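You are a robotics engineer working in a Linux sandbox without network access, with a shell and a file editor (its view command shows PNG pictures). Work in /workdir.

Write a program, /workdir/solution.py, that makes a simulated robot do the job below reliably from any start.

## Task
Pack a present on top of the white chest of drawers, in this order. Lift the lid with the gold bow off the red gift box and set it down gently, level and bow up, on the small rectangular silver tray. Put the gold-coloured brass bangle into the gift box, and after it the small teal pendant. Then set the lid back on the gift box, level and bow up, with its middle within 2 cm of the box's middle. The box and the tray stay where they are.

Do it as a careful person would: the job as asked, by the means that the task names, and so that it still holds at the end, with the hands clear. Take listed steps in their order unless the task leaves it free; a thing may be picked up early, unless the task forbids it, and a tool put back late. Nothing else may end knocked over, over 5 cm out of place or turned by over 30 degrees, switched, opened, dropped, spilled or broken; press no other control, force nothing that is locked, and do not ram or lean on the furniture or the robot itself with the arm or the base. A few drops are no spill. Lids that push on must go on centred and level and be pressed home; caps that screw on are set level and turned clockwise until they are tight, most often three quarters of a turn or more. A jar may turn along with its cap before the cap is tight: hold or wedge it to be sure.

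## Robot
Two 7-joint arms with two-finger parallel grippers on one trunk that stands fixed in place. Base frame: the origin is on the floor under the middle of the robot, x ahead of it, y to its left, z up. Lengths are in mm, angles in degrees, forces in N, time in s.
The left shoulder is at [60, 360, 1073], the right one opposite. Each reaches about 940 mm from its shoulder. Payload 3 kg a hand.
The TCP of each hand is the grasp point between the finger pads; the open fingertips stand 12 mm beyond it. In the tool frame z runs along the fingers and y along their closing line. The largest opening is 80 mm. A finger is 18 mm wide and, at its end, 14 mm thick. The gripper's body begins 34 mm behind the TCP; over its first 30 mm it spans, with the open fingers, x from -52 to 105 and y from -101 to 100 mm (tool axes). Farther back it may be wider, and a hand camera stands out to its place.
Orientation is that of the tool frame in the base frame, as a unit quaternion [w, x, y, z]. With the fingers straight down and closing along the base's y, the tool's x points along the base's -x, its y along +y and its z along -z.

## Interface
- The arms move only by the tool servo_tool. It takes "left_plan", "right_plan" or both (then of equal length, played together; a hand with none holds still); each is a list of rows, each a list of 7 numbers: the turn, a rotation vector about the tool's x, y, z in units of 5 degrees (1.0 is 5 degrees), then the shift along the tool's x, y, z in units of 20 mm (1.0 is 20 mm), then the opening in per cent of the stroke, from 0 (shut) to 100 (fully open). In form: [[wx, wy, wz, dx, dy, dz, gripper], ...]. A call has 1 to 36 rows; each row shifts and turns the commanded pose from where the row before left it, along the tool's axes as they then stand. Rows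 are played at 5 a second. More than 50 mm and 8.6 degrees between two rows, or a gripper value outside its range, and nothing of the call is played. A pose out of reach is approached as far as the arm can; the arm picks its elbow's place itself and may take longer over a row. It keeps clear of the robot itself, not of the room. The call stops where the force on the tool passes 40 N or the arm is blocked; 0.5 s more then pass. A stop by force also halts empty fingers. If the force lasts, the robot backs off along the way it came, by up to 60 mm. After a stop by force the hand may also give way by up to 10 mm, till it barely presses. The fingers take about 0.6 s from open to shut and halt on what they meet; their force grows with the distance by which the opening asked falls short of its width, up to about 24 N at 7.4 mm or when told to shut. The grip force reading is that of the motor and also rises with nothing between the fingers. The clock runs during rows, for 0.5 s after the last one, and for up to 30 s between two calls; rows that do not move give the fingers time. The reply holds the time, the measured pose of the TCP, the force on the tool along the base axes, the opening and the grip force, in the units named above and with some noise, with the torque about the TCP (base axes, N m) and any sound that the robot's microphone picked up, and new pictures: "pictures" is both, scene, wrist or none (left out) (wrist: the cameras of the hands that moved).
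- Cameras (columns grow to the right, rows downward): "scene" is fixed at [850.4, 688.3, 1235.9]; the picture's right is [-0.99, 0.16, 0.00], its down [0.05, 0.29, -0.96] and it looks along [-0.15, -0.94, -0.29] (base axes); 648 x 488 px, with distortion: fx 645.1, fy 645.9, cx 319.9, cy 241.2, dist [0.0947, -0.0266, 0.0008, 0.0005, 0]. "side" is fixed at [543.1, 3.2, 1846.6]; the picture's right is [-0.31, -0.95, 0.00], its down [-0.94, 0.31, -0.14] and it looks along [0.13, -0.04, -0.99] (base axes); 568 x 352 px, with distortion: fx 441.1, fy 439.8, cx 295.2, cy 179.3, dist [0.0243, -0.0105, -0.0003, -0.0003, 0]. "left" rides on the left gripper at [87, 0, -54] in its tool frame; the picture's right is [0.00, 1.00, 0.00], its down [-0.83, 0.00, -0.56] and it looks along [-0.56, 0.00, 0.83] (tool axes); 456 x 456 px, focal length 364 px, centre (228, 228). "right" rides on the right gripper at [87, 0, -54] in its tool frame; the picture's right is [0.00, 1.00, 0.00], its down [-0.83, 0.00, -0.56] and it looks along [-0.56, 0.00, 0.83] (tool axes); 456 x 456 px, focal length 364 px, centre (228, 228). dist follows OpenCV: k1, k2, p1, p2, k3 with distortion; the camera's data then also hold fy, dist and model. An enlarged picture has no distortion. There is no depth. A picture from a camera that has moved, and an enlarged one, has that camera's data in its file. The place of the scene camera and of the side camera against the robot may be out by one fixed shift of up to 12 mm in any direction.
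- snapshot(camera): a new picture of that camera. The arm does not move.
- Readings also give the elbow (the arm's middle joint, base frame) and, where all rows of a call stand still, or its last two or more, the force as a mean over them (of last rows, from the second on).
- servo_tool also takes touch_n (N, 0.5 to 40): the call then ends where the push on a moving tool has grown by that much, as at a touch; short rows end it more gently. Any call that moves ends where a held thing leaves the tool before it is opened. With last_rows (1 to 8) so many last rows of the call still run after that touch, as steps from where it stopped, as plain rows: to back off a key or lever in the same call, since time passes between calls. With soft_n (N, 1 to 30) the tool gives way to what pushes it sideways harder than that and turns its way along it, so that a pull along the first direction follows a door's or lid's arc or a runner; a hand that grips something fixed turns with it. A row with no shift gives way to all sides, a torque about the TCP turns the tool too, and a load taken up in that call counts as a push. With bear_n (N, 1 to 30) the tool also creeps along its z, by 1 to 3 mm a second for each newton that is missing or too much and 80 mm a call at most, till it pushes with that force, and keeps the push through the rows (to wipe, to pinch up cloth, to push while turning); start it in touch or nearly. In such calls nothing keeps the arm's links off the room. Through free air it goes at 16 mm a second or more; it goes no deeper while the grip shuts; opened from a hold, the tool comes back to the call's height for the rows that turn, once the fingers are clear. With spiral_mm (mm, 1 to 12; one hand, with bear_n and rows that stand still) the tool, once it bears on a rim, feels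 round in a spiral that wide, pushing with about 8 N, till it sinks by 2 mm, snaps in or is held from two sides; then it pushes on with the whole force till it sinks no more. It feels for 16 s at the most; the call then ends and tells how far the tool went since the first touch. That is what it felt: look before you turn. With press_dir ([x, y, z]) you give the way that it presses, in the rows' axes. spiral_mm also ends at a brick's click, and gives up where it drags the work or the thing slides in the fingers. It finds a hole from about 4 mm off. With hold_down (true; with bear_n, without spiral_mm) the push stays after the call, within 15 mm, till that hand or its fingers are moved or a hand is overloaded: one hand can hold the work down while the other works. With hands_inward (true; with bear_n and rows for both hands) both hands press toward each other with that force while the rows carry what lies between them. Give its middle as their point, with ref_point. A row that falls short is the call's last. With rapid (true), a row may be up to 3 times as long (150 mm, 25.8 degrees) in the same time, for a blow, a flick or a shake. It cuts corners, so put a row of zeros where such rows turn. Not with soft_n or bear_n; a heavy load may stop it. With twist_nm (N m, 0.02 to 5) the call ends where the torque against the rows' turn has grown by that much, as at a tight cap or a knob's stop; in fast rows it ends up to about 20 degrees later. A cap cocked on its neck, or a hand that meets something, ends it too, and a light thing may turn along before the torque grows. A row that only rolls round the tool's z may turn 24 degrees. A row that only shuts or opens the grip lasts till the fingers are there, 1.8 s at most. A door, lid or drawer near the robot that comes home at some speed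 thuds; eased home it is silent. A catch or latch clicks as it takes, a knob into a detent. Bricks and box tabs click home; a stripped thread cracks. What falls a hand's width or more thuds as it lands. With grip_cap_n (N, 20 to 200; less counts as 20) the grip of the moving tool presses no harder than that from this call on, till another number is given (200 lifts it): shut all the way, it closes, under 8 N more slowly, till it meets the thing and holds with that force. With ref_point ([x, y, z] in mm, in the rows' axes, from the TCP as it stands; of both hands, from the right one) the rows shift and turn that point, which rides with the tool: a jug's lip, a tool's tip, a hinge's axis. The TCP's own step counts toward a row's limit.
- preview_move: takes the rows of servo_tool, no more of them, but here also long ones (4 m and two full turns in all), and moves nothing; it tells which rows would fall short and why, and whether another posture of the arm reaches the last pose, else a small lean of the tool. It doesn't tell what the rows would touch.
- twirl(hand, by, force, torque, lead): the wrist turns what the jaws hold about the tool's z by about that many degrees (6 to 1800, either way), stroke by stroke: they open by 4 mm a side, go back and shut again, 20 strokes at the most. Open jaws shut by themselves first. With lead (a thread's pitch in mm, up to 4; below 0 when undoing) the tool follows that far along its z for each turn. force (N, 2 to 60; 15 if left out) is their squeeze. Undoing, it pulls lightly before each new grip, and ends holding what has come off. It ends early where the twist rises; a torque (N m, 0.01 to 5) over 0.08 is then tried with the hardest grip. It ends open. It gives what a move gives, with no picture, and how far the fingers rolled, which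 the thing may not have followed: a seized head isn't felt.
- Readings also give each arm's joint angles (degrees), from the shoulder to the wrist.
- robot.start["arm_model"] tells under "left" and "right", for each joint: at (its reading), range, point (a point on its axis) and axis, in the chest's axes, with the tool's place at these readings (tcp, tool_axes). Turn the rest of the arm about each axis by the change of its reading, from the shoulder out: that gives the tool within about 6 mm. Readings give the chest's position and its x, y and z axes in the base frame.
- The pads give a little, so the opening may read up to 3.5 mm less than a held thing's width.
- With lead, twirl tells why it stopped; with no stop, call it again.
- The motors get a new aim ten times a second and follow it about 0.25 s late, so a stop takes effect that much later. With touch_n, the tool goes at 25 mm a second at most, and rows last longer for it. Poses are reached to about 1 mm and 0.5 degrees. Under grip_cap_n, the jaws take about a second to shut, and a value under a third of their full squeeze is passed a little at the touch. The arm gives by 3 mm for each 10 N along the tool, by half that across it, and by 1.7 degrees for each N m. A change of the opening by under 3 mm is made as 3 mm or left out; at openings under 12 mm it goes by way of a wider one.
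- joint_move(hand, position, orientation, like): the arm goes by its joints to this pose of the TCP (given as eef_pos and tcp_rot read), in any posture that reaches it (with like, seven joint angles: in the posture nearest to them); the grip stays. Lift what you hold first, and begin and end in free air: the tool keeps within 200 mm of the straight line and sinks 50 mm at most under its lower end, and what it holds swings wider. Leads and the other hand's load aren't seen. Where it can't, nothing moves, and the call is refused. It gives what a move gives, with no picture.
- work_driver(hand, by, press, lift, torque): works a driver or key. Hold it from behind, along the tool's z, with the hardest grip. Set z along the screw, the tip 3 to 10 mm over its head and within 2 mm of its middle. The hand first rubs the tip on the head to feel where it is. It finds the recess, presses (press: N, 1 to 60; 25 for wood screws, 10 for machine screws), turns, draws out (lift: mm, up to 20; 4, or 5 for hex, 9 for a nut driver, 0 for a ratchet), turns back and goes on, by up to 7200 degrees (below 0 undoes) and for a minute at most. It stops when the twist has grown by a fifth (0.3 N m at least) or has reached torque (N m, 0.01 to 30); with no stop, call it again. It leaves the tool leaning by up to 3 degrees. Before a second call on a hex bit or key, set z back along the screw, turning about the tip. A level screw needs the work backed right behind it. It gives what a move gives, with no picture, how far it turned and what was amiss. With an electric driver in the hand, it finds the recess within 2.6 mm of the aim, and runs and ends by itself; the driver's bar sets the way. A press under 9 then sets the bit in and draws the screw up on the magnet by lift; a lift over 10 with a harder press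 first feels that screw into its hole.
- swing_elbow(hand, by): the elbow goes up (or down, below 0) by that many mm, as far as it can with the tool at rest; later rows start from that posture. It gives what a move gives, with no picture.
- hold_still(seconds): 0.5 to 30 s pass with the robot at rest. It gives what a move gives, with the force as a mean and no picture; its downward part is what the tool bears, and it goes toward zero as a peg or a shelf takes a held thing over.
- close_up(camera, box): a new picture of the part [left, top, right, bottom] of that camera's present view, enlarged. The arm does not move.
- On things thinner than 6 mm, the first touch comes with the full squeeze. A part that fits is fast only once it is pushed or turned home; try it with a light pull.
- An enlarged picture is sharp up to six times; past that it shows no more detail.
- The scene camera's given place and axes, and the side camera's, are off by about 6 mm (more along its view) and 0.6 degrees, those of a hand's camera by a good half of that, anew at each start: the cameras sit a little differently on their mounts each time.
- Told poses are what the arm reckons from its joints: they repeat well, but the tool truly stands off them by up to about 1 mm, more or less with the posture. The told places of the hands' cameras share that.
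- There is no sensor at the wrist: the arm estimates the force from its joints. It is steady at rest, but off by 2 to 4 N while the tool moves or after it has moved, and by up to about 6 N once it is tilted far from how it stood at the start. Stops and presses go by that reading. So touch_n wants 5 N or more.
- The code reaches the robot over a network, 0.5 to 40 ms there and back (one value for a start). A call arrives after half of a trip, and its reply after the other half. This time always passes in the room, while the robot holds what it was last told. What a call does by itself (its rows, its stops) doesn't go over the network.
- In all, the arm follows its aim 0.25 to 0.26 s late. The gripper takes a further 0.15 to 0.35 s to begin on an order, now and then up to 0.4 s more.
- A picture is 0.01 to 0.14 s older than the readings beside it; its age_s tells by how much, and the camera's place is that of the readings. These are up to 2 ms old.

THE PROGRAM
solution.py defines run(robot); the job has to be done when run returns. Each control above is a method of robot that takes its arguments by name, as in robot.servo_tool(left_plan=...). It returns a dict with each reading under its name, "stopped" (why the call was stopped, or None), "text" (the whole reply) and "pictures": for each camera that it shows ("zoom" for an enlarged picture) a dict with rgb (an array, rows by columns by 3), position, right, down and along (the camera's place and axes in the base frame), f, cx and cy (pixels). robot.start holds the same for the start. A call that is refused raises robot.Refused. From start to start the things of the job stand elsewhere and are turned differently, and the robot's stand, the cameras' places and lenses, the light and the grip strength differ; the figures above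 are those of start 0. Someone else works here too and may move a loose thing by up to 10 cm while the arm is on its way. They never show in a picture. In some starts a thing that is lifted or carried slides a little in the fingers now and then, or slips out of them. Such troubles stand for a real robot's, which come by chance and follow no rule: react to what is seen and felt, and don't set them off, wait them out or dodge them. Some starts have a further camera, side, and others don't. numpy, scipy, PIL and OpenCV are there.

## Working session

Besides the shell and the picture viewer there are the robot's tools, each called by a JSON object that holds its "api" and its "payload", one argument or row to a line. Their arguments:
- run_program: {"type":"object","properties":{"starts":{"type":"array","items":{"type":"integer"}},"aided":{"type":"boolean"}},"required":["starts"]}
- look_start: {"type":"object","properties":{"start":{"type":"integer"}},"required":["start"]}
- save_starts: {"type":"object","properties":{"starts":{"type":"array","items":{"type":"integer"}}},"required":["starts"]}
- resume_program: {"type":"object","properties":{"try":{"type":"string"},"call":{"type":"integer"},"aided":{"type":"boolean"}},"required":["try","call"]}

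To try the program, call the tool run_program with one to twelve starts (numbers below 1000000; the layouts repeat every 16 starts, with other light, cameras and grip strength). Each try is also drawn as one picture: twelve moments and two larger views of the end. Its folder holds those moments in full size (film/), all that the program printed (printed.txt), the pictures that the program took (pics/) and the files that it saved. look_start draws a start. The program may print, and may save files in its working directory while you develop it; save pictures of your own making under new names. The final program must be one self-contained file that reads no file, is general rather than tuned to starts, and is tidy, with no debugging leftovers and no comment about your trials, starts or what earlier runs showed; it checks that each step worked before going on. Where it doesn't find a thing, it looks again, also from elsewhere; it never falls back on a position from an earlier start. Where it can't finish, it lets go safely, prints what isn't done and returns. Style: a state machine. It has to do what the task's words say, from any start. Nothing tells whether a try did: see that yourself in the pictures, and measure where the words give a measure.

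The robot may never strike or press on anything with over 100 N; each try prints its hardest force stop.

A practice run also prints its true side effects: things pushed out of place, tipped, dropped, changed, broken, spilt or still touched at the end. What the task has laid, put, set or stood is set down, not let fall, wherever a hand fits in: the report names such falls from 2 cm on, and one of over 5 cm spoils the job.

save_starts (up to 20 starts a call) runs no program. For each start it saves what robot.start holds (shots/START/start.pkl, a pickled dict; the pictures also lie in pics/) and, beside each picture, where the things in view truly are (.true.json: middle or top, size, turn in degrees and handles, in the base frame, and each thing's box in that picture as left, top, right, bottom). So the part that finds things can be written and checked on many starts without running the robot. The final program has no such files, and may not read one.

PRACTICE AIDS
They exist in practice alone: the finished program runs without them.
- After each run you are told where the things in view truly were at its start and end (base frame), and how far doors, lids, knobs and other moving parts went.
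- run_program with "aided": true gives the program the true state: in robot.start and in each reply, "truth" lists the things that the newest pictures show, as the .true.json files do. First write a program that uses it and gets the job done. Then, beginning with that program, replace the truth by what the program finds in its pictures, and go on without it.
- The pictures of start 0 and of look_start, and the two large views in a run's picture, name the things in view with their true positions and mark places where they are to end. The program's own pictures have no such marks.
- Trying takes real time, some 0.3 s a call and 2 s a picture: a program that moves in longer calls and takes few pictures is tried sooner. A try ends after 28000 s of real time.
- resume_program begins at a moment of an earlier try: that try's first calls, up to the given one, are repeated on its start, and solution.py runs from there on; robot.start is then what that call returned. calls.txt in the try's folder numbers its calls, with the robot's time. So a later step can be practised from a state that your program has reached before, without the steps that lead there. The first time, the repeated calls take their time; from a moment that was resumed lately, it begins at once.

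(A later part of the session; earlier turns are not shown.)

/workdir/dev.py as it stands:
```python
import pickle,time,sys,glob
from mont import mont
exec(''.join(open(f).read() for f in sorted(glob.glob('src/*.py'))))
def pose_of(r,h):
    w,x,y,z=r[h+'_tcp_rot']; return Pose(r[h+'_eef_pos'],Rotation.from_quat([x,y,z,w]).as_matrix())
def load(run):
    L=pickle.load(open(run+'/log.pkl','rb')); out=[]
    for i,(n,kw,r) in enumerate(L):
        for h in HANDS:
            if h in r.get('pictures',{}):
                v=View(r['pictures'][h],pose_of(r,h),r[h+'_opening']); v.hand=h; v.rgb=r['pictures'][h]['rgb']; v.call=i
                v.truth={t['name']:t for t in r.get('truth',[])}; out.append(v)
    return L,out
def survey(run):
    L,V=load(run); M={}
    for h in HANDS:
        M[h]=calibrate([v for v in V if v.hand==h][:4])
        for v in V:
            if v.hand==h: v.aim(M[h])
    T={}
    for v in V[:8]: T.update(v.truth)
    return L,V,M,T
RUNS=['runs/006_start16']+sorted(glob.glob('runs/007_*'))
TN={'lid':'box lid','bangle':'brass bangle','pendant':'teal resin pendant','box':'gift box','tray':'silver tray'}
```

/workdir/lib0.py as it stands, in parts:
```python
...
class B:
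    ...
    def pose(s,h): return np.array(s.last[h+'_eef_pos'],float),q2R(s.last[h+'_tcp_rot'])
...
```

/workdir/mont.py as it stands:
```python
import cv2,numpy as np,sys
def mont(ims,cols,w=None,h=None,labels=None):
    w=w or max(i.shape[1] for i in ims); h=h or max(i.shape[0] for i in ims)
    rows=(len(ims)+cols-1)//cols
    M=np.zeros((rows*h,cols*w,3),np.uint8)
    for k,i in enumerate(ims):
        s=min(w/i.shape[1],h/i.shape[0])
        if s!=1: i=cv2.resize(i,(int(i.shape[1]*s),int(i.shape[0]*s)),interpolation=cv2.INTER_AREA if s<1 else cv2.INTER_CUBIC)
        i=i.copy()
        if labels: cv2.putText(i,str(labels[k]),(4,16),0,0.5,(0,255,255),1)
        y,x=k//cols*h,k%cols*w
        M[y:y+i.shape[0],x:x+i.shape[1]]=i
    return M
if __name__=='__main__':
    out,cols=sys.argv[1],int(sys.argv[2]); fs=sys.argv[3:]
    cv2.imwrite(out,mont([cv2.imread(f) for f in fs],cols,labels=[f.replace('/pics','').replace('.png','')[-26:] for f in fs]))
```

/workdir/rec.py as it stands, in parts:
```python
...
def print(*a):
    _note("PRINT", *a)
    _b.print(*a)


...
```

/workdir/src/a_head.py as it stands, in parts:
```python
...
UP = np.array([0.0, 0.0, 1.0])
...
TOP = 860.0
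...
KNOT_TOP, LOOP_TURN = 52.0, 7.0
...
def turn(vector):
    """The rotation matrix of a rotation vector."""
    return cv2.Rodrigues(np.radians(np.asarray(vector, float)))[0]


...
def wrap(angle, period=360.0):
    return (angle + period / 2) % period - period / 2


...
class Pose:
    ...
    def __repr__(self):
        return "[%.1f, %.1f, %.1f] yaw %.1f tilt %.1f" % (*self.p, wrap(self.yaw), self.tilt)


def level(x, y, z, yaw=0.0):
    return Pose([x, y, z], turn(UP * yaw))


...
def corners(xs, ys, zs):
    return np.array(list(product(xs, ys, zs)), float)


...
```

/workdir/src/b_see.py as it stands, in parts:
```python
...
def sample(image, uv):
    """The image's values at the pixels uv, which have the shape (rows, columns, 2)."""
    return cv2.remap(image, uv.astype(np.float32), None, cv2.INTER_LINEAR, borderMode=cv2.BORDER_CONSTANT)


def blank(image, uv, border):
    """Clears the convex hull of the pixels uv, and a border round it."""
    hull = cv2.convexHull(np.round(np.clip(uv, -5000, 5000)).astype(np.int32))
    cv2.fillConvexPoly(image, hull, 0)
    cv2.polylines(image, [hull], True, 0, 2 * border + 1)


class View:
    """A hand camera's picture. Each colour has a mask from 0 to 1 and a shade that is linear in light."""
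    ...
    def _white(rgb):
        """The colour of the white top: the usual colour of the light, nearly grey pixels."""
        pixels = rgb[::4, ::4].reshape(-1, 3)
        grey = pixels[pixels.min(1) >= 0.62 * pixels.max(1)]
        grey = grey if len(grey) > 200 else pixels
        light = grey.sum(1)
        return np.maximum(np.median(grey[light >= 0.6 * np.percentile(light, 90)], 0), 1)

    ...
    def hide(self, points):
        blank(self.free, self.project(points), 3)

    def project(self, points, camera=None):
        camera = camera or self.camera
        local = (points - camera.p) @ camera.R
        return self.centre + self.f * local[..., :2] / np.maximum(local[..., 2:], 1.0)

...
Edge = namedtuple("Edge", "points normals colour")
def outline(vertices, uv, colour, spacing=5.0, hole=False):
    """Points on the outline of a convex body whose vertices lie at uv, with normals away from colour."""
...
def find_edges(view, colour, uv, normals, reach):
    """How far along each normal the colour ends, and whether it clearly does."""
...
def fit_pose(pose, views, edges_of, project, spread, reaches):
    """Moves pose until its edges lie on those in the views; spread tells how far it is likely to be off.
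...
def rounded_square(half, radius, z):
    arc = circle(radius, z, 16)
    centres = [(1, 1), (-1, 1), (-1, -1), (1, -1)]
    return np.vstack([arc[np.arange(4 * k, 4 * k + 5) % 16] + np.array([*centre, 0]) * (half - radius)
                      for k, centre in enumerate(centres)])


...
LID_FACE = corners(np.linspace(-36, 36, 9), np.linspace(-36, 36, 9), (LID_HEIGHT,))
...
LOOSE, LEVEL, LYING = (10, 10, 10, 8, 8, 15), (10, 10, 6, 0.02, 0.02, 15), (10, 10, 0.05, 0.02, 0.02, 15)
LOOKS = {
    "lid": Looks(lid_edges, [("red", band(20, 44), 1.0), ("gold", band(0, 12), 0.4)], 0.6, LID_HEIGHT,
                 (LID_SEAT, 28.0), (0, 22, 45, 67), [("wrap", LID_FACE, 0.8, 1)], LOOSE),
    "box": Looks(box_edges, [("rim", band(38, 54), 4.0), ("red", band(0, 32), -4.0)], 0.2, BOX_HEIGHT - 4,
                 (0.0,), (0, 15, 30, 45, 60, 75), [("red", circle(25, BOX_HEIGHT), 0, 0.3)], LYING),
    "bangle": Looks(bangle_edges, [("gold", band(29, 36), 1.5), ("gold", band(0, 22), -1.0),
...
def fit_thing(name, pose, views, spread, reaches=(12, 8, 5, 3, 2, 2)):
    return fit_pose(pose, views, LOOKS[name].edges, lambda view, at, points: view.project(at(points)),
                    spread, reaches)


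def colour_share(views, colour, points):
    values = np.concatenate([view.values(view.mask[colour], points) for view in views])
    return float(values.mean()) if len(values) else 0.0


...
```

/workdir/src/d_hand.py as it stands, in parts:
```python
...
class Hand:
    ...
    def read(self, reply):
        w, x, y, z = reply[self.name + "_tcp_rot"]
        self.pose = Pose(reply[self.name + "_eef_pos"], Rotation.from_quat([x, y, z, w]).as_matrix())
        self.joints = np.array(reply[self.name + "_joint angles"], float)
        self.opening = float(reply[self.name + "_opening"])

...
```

View /workdir/v/a.png

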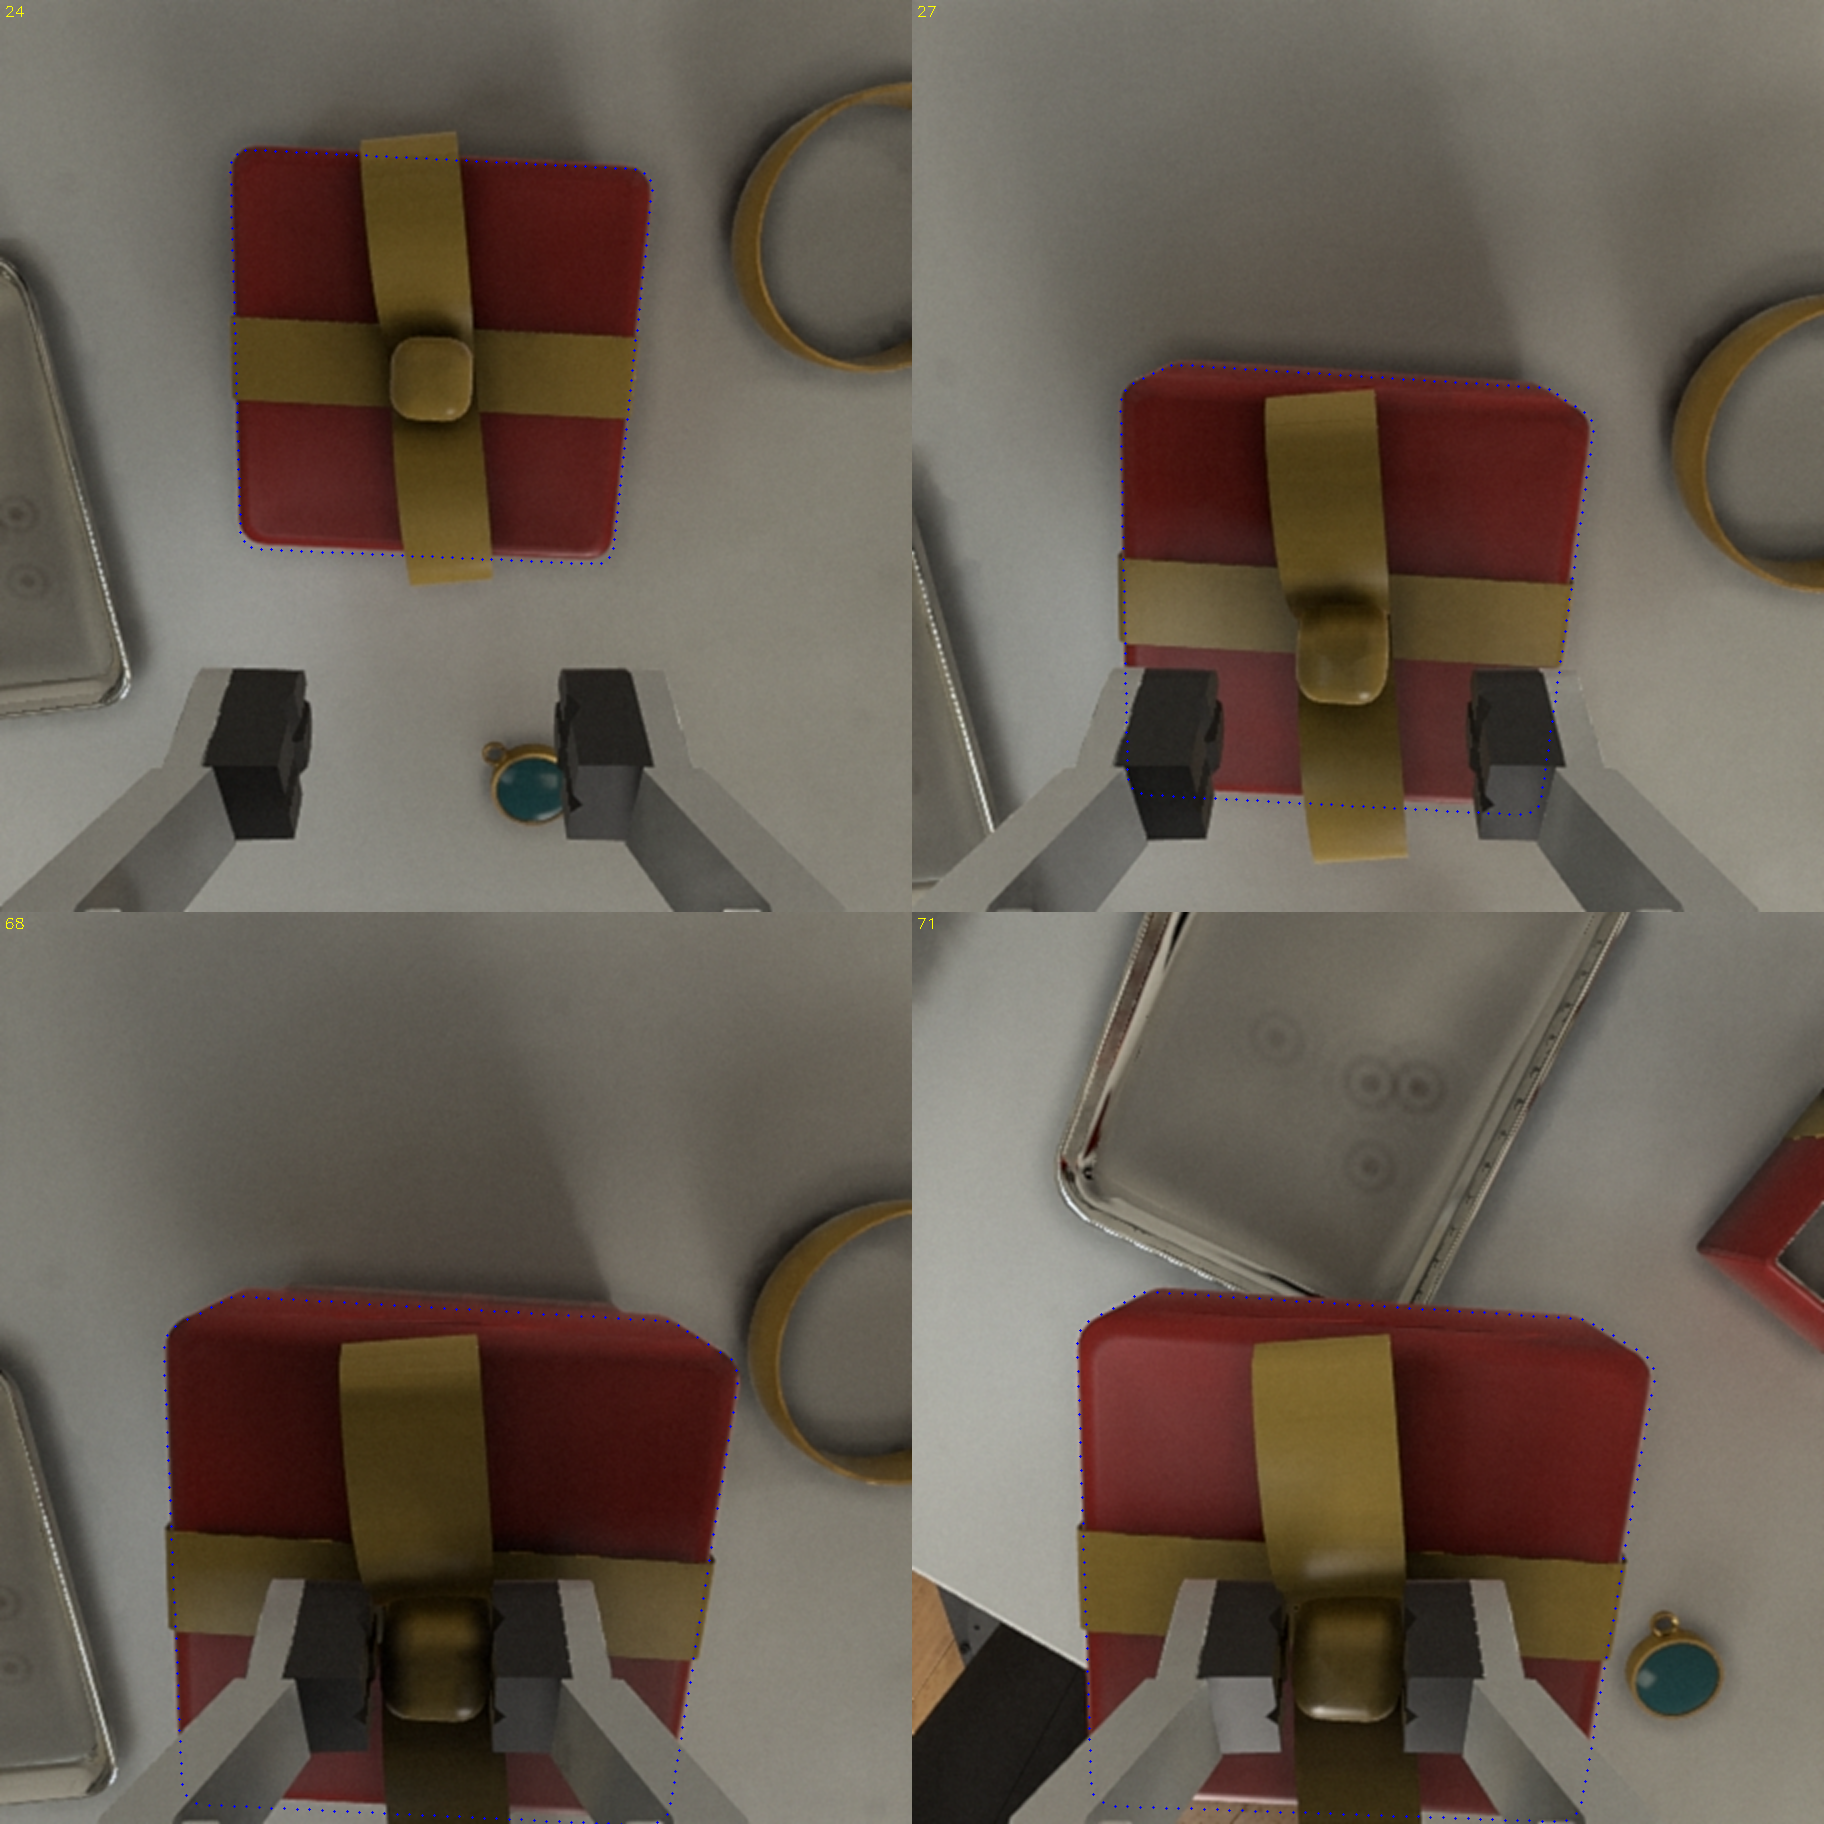

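```bash
cd /workdir && cat > t9.py <<'E'
from dev import *
run=sys.argv[1]; calls=[int(c) for c in sys.argv[2:]]
L,V,M,T=survey(run)
for v in V:
    if v.call in calls:
        t=v.truth.get('box lid')
        p=level(*t['centre'][:2],t['centre'][2]-26,t['yaw'])
        print(v.call,p)
        for sp in (LOOSE,LYING):
            q,s,i=fit_thing('lid',p,[v],sp); print('  ',q,round(s,2),round(i,2),colour_share([v],'wrap',q(LID_FACE)))
        v2=v
ims=[np.repeat((v.mask[k]*255).astype(np.uint8)[...,None],3,2) for v in V if v.call in calls[:2] for k in ('wrap','red','gold')]
cv2.imwrite('v/a.png',mont(ims,3))
E
python3 t9.py runs/008_start19 27 71 24 68 193 196
```

```text
24 [799.0, -73.0, 866.0] yaw -180.0 tilt 0.0
   [799.8, -72.9, 865.5] yaw 179.8 tilt 0.2 0.75 1.0 0.9884148240089417
   [799.9, -72.9, 866.0] yaw 179.8 tilt 0.0 0.74 1.0 0.9883557558059692
27 [799.0, -73.0, 866.0] yaw -180.0 tilt 0.0
   [799.9, -72.2, 864.7] yaw 179.8 tilt 1.8 0.74 0.71 0.8007158637046814
   [800.0, -72.9, 866.0] yaw 180.0 tilt 0.0 0.63 0.71 0.7987105250358582
68 [798.0, -74.0, 900.0] yaw -180.0 tilt 0.0
   [799.9, -73.7, 899.6] yaw 179.5 tilt 1.6 0.64 0.79 0.9029010534286499
   [799.9, -74.0, 900.0] yaw 179.7 tilt 0.0 0.63 0.79 0.8968175053596497
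71 [668.0, 5.0, 901.0] yaw -148.0 tilt 0.0
   [668.2, 5.5, 900.1] yaw -148.1 tilt 0.4 0.63 0.79 0.9102159738540649
   [668.2, 5.9, 901.0] yaw -148.1 tilt 0.0 0.53 0.79 0.9016278386116028
193 [698.0, -74.0, 901.0] yaw -180.0 tilt 0.0
   [699.0, -75.0, 900.0] yaw -179.9 tilt 2.3 0.67 0.81 0.9147241711616516
   [699.2, -75.0, 901.0] yaw 179.7 tilt 0.0 0.55 0.81 0.914000928401947
196 [799.0, -74.0, 901.0] yaw -180.0 tilt 0.0
   [801.6, -73.7, 900.2] yaw 179.7 tilt 3.8 0.59 0.81 0.862504780292511
   [801.6, -74.3, 901.0] yaw -179.6 tilt 0.0 0.47 0.82 0.8638505935668945
```

View /workdir/v/a.png

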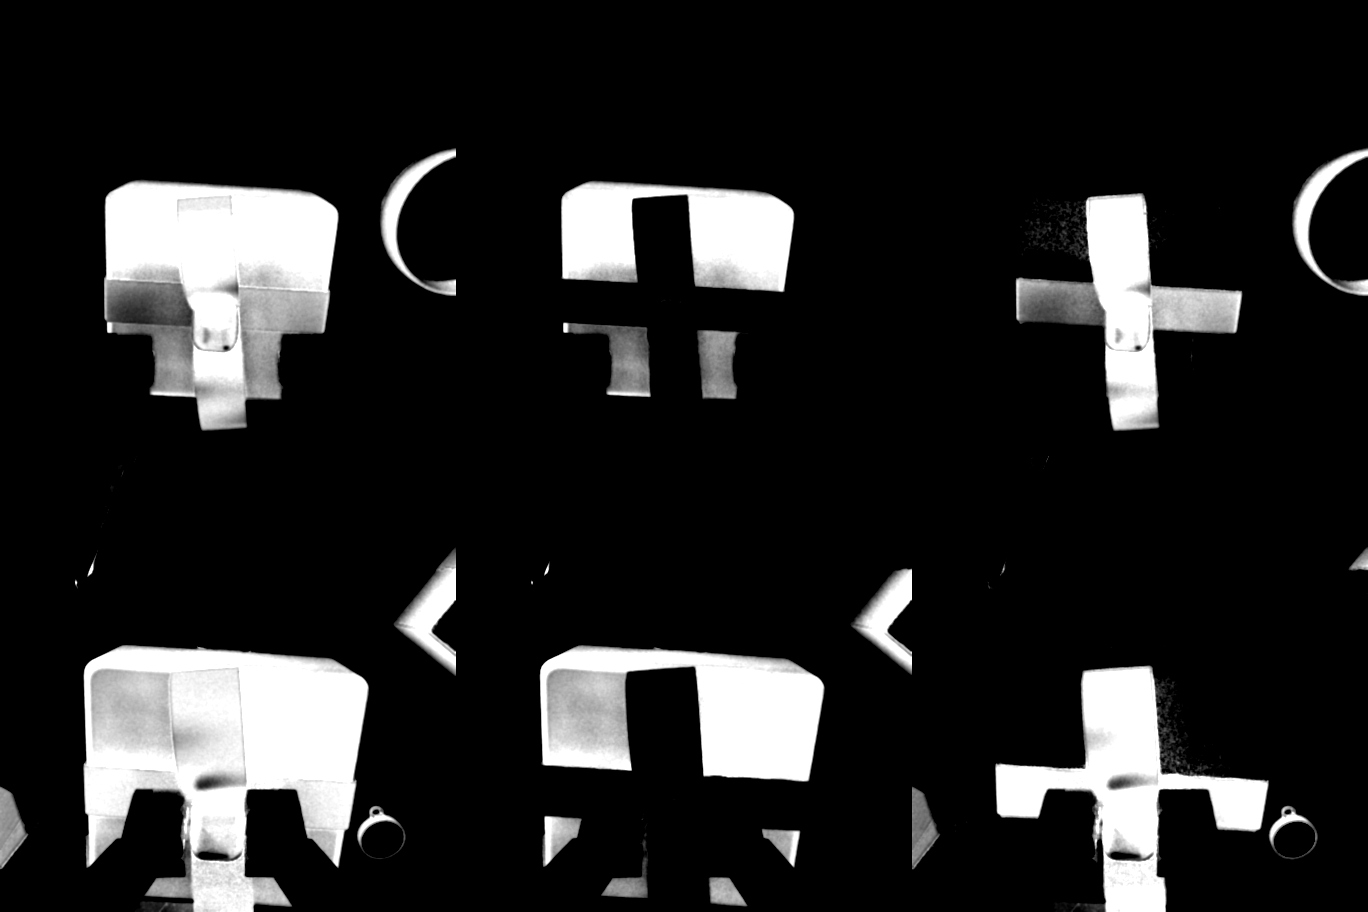

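```bash
cd /workdir && cat > t10.py <<'E'
from dev import *
from scipy.optimize import minimize
run='runs/008_start19'
L,V,M,T=survey(run)
LV=[v for v in V if v.call in (24,27,32,36,39,101,181,184,71,75,79,90,193,204,207,251,308,262)]
for v in LV:
    rgb=cv2.GaussianBlur(np.asarray(v.rgb,np.float32),(0,0),0.7); r,g,b=cv2.split(rgb/View._white(rgb))
    v.mask['ribbon']=v.mask['gold']; v.shade['ribbon']=g-b
    v.hide(corners((400,570),(-700,700),(TOP,)))
LOOPS=[np.array([(s*x,y,z) for x,z in ((0,29),(0,53),(30,53),(46,46),(46,29)) for y in (-9.5,9.5)])@turn(UP*LOOP_TURN).T for s in (1,-1)]
def make(P):
    half,height,edge,rnd,w,zr=P
    shape=np.vstack([rounded_square(half,rnd,0.0)]+[rounded_square(half-edge*(1-np.cos(a)),max(rnd-edge*(1-np.cos(a)),0.3),height-edge*(1-np.sin(a))) for a in np.radians([0,22,45,67,90])])
    def edges(view,pose):
        e=outline(shape,view.project(pose(shape)),'rim')
        k=np.abs(e.points[:,0])>w+2
        out=[Edge(e.points[k],e.normals[k],'rim')]
        rib=corners((-w,w),(-40,40),(zr,))
        e=outline(rib,view.project(pose(rib)),'ribbon'); k=np.abs(e.points[:,1])<39.5
        out.append(Edge(e.points[k],e.normals[k],'ribbon'))
        cover=np.ones(view.free.shape,np.float32)
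        for l in LOOPS: blank(cover,view.project(pose(l)),2)
        res=[]
        for e in out:
            k=sample(cover,view.project(pose(e.points))[None])[0]>0.9
            if k.any(): res.append(Edge(e.points[k],e.normals[k],e.colour))
        return res
    return edges
proj=lambda view,at,pts:view.project(at(pts))
def truth(v):
    t=v.truth['box lid']; return level(*t['centre'][:2],t['centre'][2]-26,t['yaw'])
def fitall(P,show=False):
    tot=[];ims=[]
    for v in LV:
        ed=make(P)
        q,s,i=fit_pose(truth(v),[v],ed,proj,(5,5,5,5,5,5),(8,4,3,2))
        gs=[]
        im=cv2.resize(np.ascontiguousarray(v.rgb[...,::-1]),None,fx=1.5,fy=1.5)
        for e in ed(v,q):
            uv=proj(v,q,e.points); fr=sample(v.free,uv[None])[0]>0.9
            g,c=find_edges(v,e.colour,uv,e.normals,2); gs.append(g[c&fr])
            for a,n,gg,cc in zip(uv[fr],e.normals[fr],g[fr],c[fr]):
                cv2.line(im,tuple((a*1.5).astype(int)),tuple(((a+n*gg*10*cc)*1.5).astype(int)),(255,255,0) if cc else (255,0,255),1)
        gs=np.concatenate(gs); tot.append(np.mean(np.log1p((gs/0.4)**2)))
        if show: print(v.call,(q.p-truth(v).p).round(1),'yaw %.1f'%wrap(q.yaw-truth(v).yaw),'tilt %.1f'%q.tilt,v.truth['box lid']['tilt'],'share %.2f rms %.2f'%(s,gs.std())); ims.append(im)
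    if show: cv2.imwrite('v/a.png',mont([ims[i] for i in (0,1,5,8,12,13)],3))
    return np.mean(tot)
P=np.array([44.5,29,3,4,9,29.3])
print(fitall(P,True))
for rnd in range(3):
    for i,d in ((4,.2),(5,.4),(1,.4),(2,.5),(3,.5)):
        c=[(fitall(P+np.eye(6)[i]*d*k),k) for k in (-2,-1,0,1,2)]; P[i]+=d*min(c)[1]
    print(P,min(c))
print(fitall(P,True))
E
python3 t10.py
```

```text
24 [ 0.8  0.  -0.5] yaw -0.2 tilt 0.4 0 share 0.96 rms 0.60
27 [ 1.   0.4 -1. ] yaw -0.1 tilt 0.4 0 share 0.89 rms 0.71
32 [0.5 0.7 0. ] yaw -0.1 tilt 0.2 0 share 0.96 rms 0.55
36 [ 0.7  0.3 -0.5] yaw -0.1 tilt 0.4 0 share 0.96 rms 0.58
39 [ 0.8  0.3 -1. ] yaw -0.2 tilt 0.4 0 share 0.90 rms 0.71
71 [ 0.4  0.3 -1. ] yaw -0.0 tilt 1.0 1 share 0.87 rms 0.97
75 [ 1.2  0.5 -1. ] yaw 0.1 tilt 1.8 2 share 0.87 rms 0.96
79 [ 0.8  3.3 -0. ] yaw 0.5 tilt 5.4 6 share 0.87 rms 0.95
90 [-0.   2.7 -0.7] yaw -0.3 tilt 4.4 4 share 0.85 rms 1.03
101 [0.5 0.7 0.2] yaw -0.1 tilt 0.6 0 share 0.91 rms 0.66
181 [ 0.5  0.7 -0.4] yaw -0.3 tilt 0.8 0 share 0.92 rms 0.67
184 [ 1.   0.8 -1. ] yaw -0.3 tilt 0.3 0 share 0.72 rms 1.08
193 [ 1. -1. -1.] yaw 0.1 tilt 2.4 2 share 0.88 rms 0.99
204 [ 1.4 -1.2 -0.5] yaw 0.1 tilt 4.1 4 share 0.86 rms 0.95
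207 [1.  0.4 0. ] yaw 0.1 tilt 1.1 0 share 0.87 rms 0.97
251 [ 1.2 -1.3 -0.8] yaw -0.0 tilt 3.0 3 share 0.85 rms 0.98
262 [ 1.7 -1.  -0.7] yaw -0.4 tilt 1.6 2 share 0.86 rms 1.00
308 [ 0.5 -0.4 -1.1] yaw -0.1 tilt 2.1 2 share 0.87 rms 0.99
0.78233815890158
[44.5 28.6  3.   3.   9.2 29.3] (np.float64(0.5044628004082181), -2)
[44.5 28.6  3.   2.   9.2 29.3] (np.float64(0.41720744367282625), -2)
[44.5 28.6  3.   1.   9.2 29.3] (np.float64(0.39094494424414267), -2)
24 [ 0.8  0.1 -0.1] yaw -0.2 tilt 0.4 0 share 0.92 rms 0.49
27 [ 1.   0.3 -0.7] yaw -0.0 tilt 0.2 0 share 0.88 rms 0.60
32 [0.5 0.7 0.4] yaw -0.1 tilt 0.4 0 share 0.93 rms 0.61
36 [ 0.7  0.3 -0.1] yaw -0.1 tilt 0.4 0 share 0.93 rms 0.55
39 [ 0.9  0.2 -0.6] yaw -0.1 tilt 0.3 0 share 0.88 rms 0.66
71 [ 0.5  0.3 -0.6] yaw -0.0 tilt 1.3 1 share 0.87 rms 0.58
75 [ 1.2  0.6 -0.6] yaw 0.0 tilt 1.6 2 share 0.86 rms 0.52
79 [0.9 3.4 0.4] yaw 0.5 tilt 5.6 6 share 0.86 rms 0.55
90 [ 0.   2.9 -0.5] yaw -0.4 tilt 5.1 4 share 0.83 rms 0.40
101 [0.5 0.7 0.5] yaw -0.2 tilt 0.5 0 share 0.89 rms 0.69
181 [ 0.5  0.7 -0.1] yaw -0.2 tilt 0.8 0 share 0.91 rms 0.64
184 [ 1.1  0.9 -0.6] yaw -0.3 tilt 0.4 0 share 0.78 rms 0.49
193 [ 1.1 -1.  -0.6] yaw 0.0 tilt 2.2 2 share 0.87 rms 0.51
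204 [ 1.5 -1.1 -0.4] yaw 0.0 tilt 3.8 4 share 0.86 rms 0.54
207 [1.1 0.5 0.1] yaw 0.0 tilt 0.5 0 share 0.85 rms 0.44
251 [ 1.3 -1.2 -0.4] yaw -0.0 tilt 2.7 3 share 0.87 rms 0.49
262 [ 1.8 -0.9 -0.5] yaw -0.5 tilt 1.3 2 share 0.86 rms 0.52
308 [ 0.7 -0.4 -0.7] yaw -0.1 tilt 2.0 2 share 0.87 rms 0.51
0.39094494424414267
```

View /workdir/v/a.png

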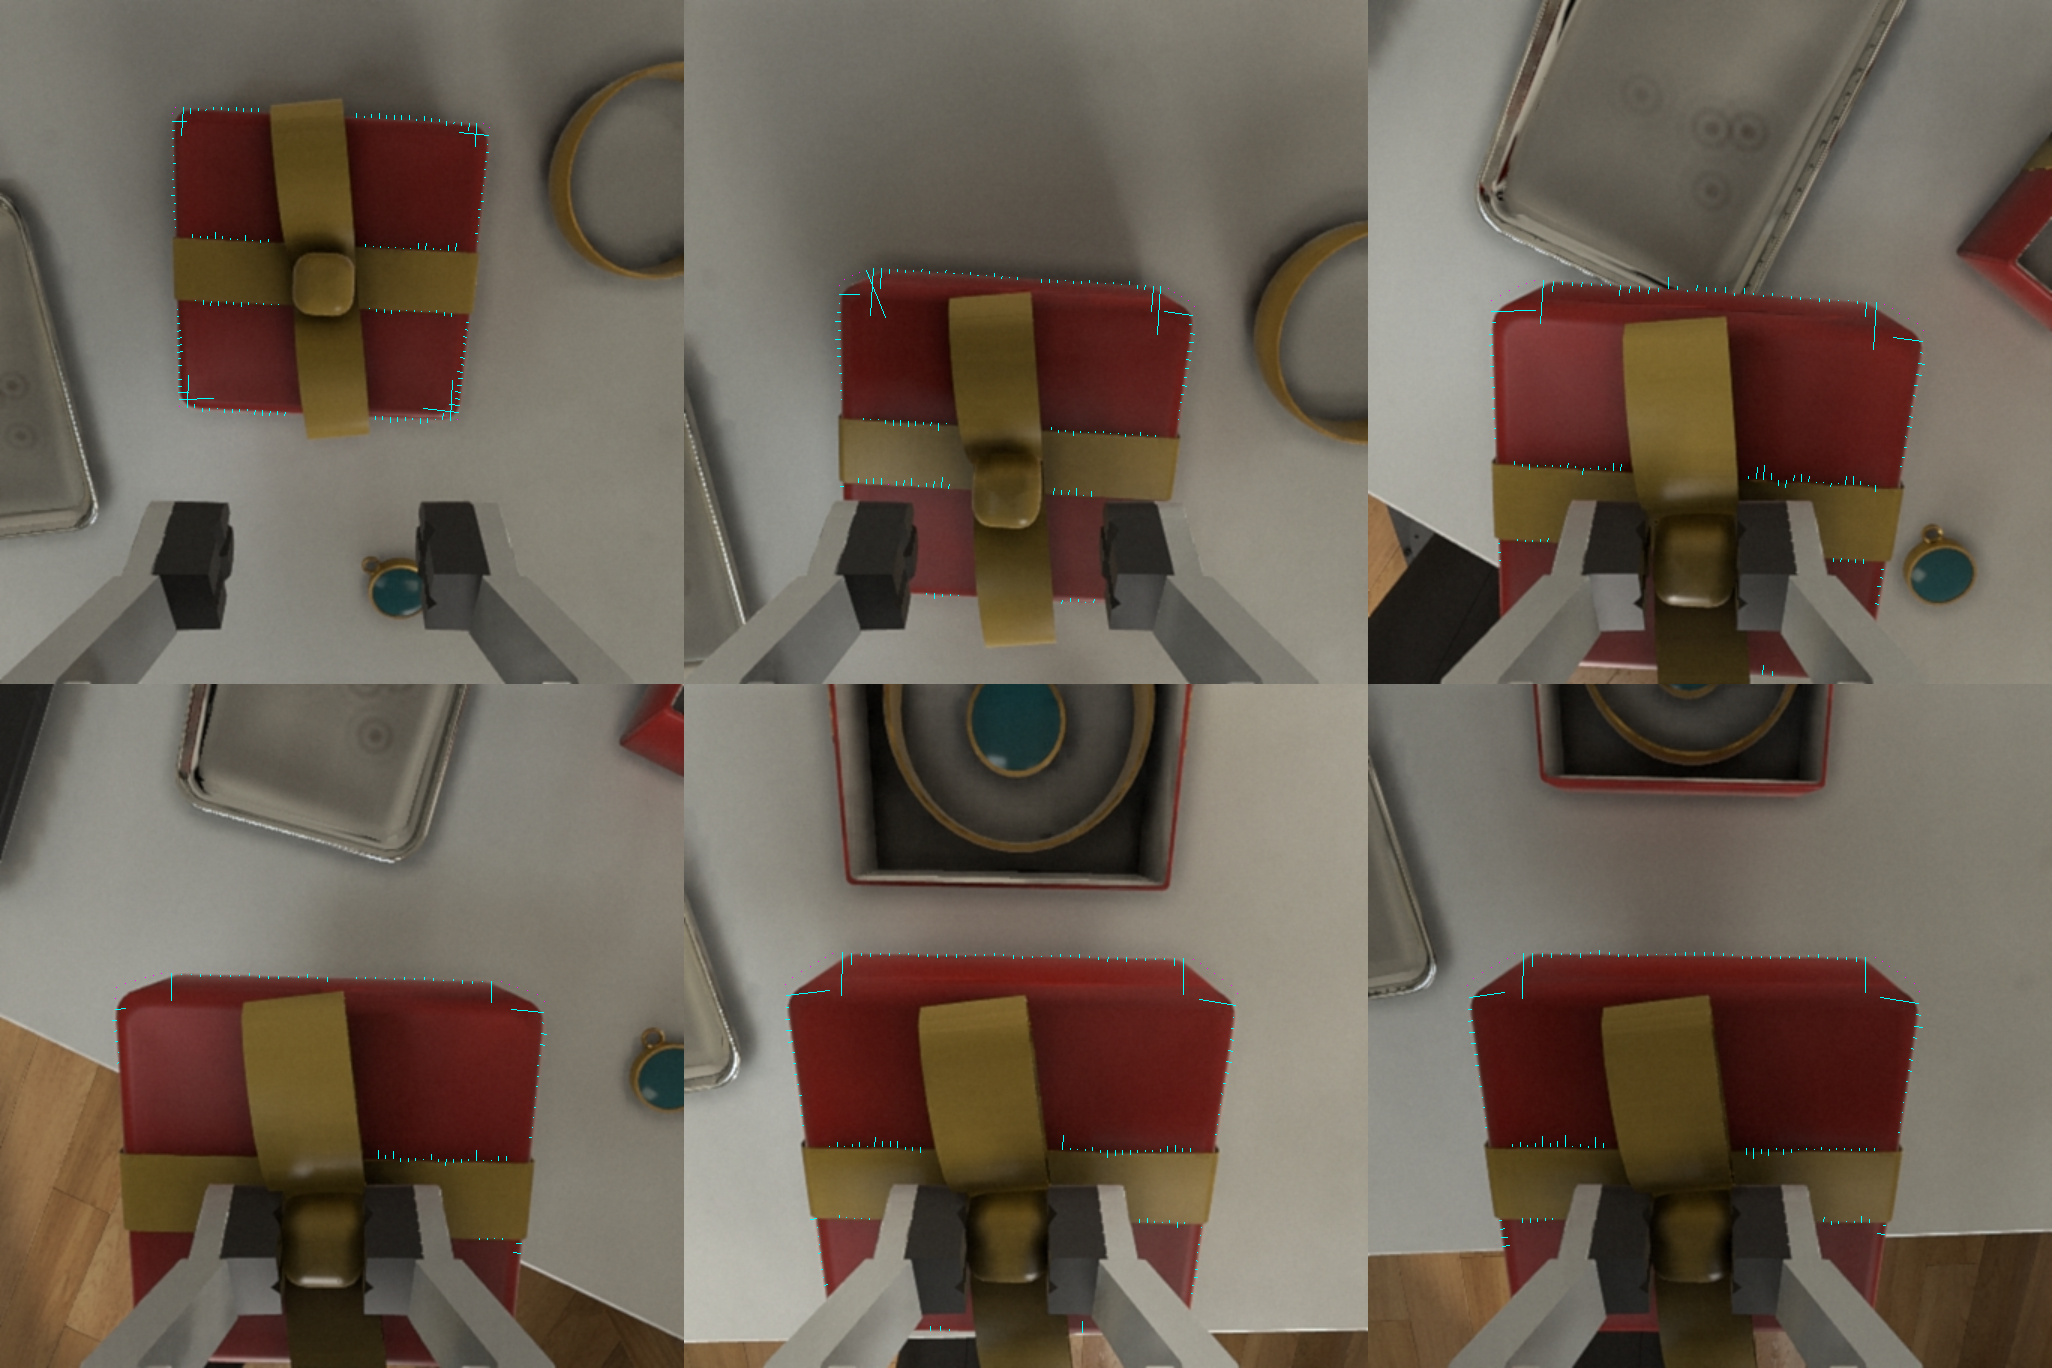

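```bash
cd /workdir && python3 - <<'E'
import re
s=open('t10.py').read()
s=s[:s.index('P=np.array([44.5')]
s=s.replace("gs=np.concatenate(gs); tot.append(np.mean(np.log1p((gs/0.4)**2)))","gs=np.concatenate(gs); tot.append(np.mean(np.log1p((gs/0.4)**2)))").replace("gs.append(g[c&fr])","gs.append(np.where(c,g,2.5)[fr])")
s+='''
P=np.array([44.5,28.6,3,4,9.2,29.3])
for rnd in range(3):
    for i,d in ((3,.5),(2,.5),(4,.1),(5,.3),(1,.3)):
        c=[(fitall(P+np.eye(6)[i]*d*k),k) for k in (-2,-1,0,1,2)]; P[i]+=d*min(c)[1]
    print(P,min(c))
print(fitall(P,True))
'''
open('t10.py','w').write(s)
E
python3 t10.py
cat > t11.py <<'E'
from dev import *
run=sys.argv[1]; name=sys.argv[2]; calls=[int(c) for c in sys.argv[3:]]
L,V,M,T=survey(run)
proj=lambda view,at,pts:view.project(at(pts))
ims=[]
for v in V:
    if v.call in calls:
        t=v.truth[TN[name]]; p=level(*t['centre'][:2],t['centre'][2]-t['size'][2]/2,t['yaw'])
        q,s,i=fit_thing(name,p,[v],LOOKS[name].spread); f,fs,_=fit_thing(name,level(*q.p[:2],p.p[2],q.yaw),[v],LYING,(5,3,2,2))
        print(v.call,t['centre'],t['tilt'],(q.p-p.p).round(1),'tilt %.1f share %.2f %.2f'%(q.tilt,s,i),'| flat',(f.p-p.p).round(1),'%.2f'%fs)
        im=cv2.resize(np.ascontiguousarray(v.rgb[...,::-1]),None,fx=1.5,fy=1.5)
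        for e in LOOKS[name].edges(v,q):
            uv=proj(v,q,e.points); fr=sample(v.free,uv[None])[0]>0.9
            g,c=find_edges(v,e.colour,uv,e.normals,2)
            for a,n,gg,cc in zip(uv[fr],e.normals[fr],g[fr],c[fr]):
                cv2.line(im,tuple((a*1.5).astype(int)),tuple(((a+n*gg*10*cc)*1.5).astype(int)),(255,255,0) if cc else (255,0,255),1 if cc else 2)
        ims.append(im)
cv2.imwrite('v/b.png',mont(ims,3,labels=calls))
E
python3 t11.py runs/008_start19 bangle 123 126 131 135 138 146
```

```text
[44.5 28.9  2.5  5.   9.3 29.3] (np.float64(0.49333167443851333), 1)
[44.5 29.2  2.5  6.   9.3 29.6] (np.float64(0.2681796895924976), 1)
[44.5 29.5  2.5  6.   9.3 29.9] (np.float64(0.2563749144492642), 1)
24 [ 0.8  0.1 -1.4] yaw -0.2 tilt 0.2 0 share 1.00 rms 0.18
27 [ 0.9  0.4 -2. ] yaw -0.1 tilt 0.3 0 share 0.98 rms 0.31
32 [ 0.5  0.7 -0.9] yaw -0.1 tilt 0.4 0 share 1.00 rms 0.16
36 [ 0.8  0.3 -1.4] yaw -0.2 tilt 0.2 0 share 1.00 rms 0.19
39 [ 0.8  0.3 -2. ] yaw -0.2 tilt 0.1 0 share 0.99 rms 0.31
71 [ 0.4  0.2 -1.9] yaw 0.0 tilt 1.2 1 share 1.00 rms 0.26
75 [ 1.1  0.4 -2. ] yaw 0.1 tilt 1.7 2 share 1.00 rms 0.25
79 [ 0.8  3.4 -1. ] yaw 0.5 tilt 5.7 6 share 1.00 rms 0.21
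90 [-0.1  2.8 -2. ] yaw -0.4 tilt 4.7 4 share 1.00 rms 0.18
101 [ 0.5  0.7 -0.8] yaw -0.2 tilt 0.4 0 share 0.97 rms 0.45
181 [ 0.6  0.7 -1.4] yaw -0.2 tilt 0.4 0 share 0.98 rms 0.46
184 [ 1.   0.6 -2. ] yaw -0.1 tilt 0.8 0 share 0.91 rms 0.79
193 [ 0.9 -1.  -1.9] yaw 0.0 tilt 2.2 2 share 1.00 rms 0.20
204 [ 1.2 -1.2 -1.7] yaw -0.0 tilt 3.8 4 share 1.00 rms 0.22
207 [ 0.9  0.5 -1.4] yaw 0.0 tilt 0.3 0 share 1.00 rms 0.19
251 [ 1.1 -1.3 -1.7] yaw -0.0 tilt 2.7 3 share 1.00 rms 0.22
262 [ 1.6 -1.  -1.8] yaw -0.5 tilt 1.7 2 share 1.00 rms 0.20
308 [ 0.4 -0.4 -2. ] yaw -0.1 tilt 2.0 2 share 1.00 rms 0.21
0.2563749144492642
123 [834.0, -181.0, 868.0] 0 [ 0.3  0.3 -1.8] tilt 0.8 share 0.78 1.00 | flat [ 1.1  0.4 -0. ] 0.70
126 [834.0, -181.0, 868.0] 0 [-0.2  0.2 -2.4] tilt 1.6 share 0.88 0.71 | flat [ 1.4  0.1 -0. ] 0.63
131 [834.0, -181.0, 910.0] 0 [-0.9  0.4 -3.4] tilt 1.9 share 0.90 0.60 | flat [ 1.7 -0.4 -0. ] 0.56
135 [723.0, -38.0, 923.0] 2 [ 0.1  0.3 -3.8] tilt 0.5 share 0.95 0.61 | flat [ 1.5 -1.  -0. ] 0.51
138 [800.0, -75.0, 913.0] 3 [-0.1 -0.2 -3.7] tilt 0.6 share 0.98 0.61 | flat [ 1.2 -0.7 -0. ] 0.58
146 [800.0, -75.0, 872.0] 0 [ 0.3 -0.4 -1. ] tilt 1.0 share 0.81 1.00 | flat [ 0.7 -0.7 -0. ] 0.80
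```

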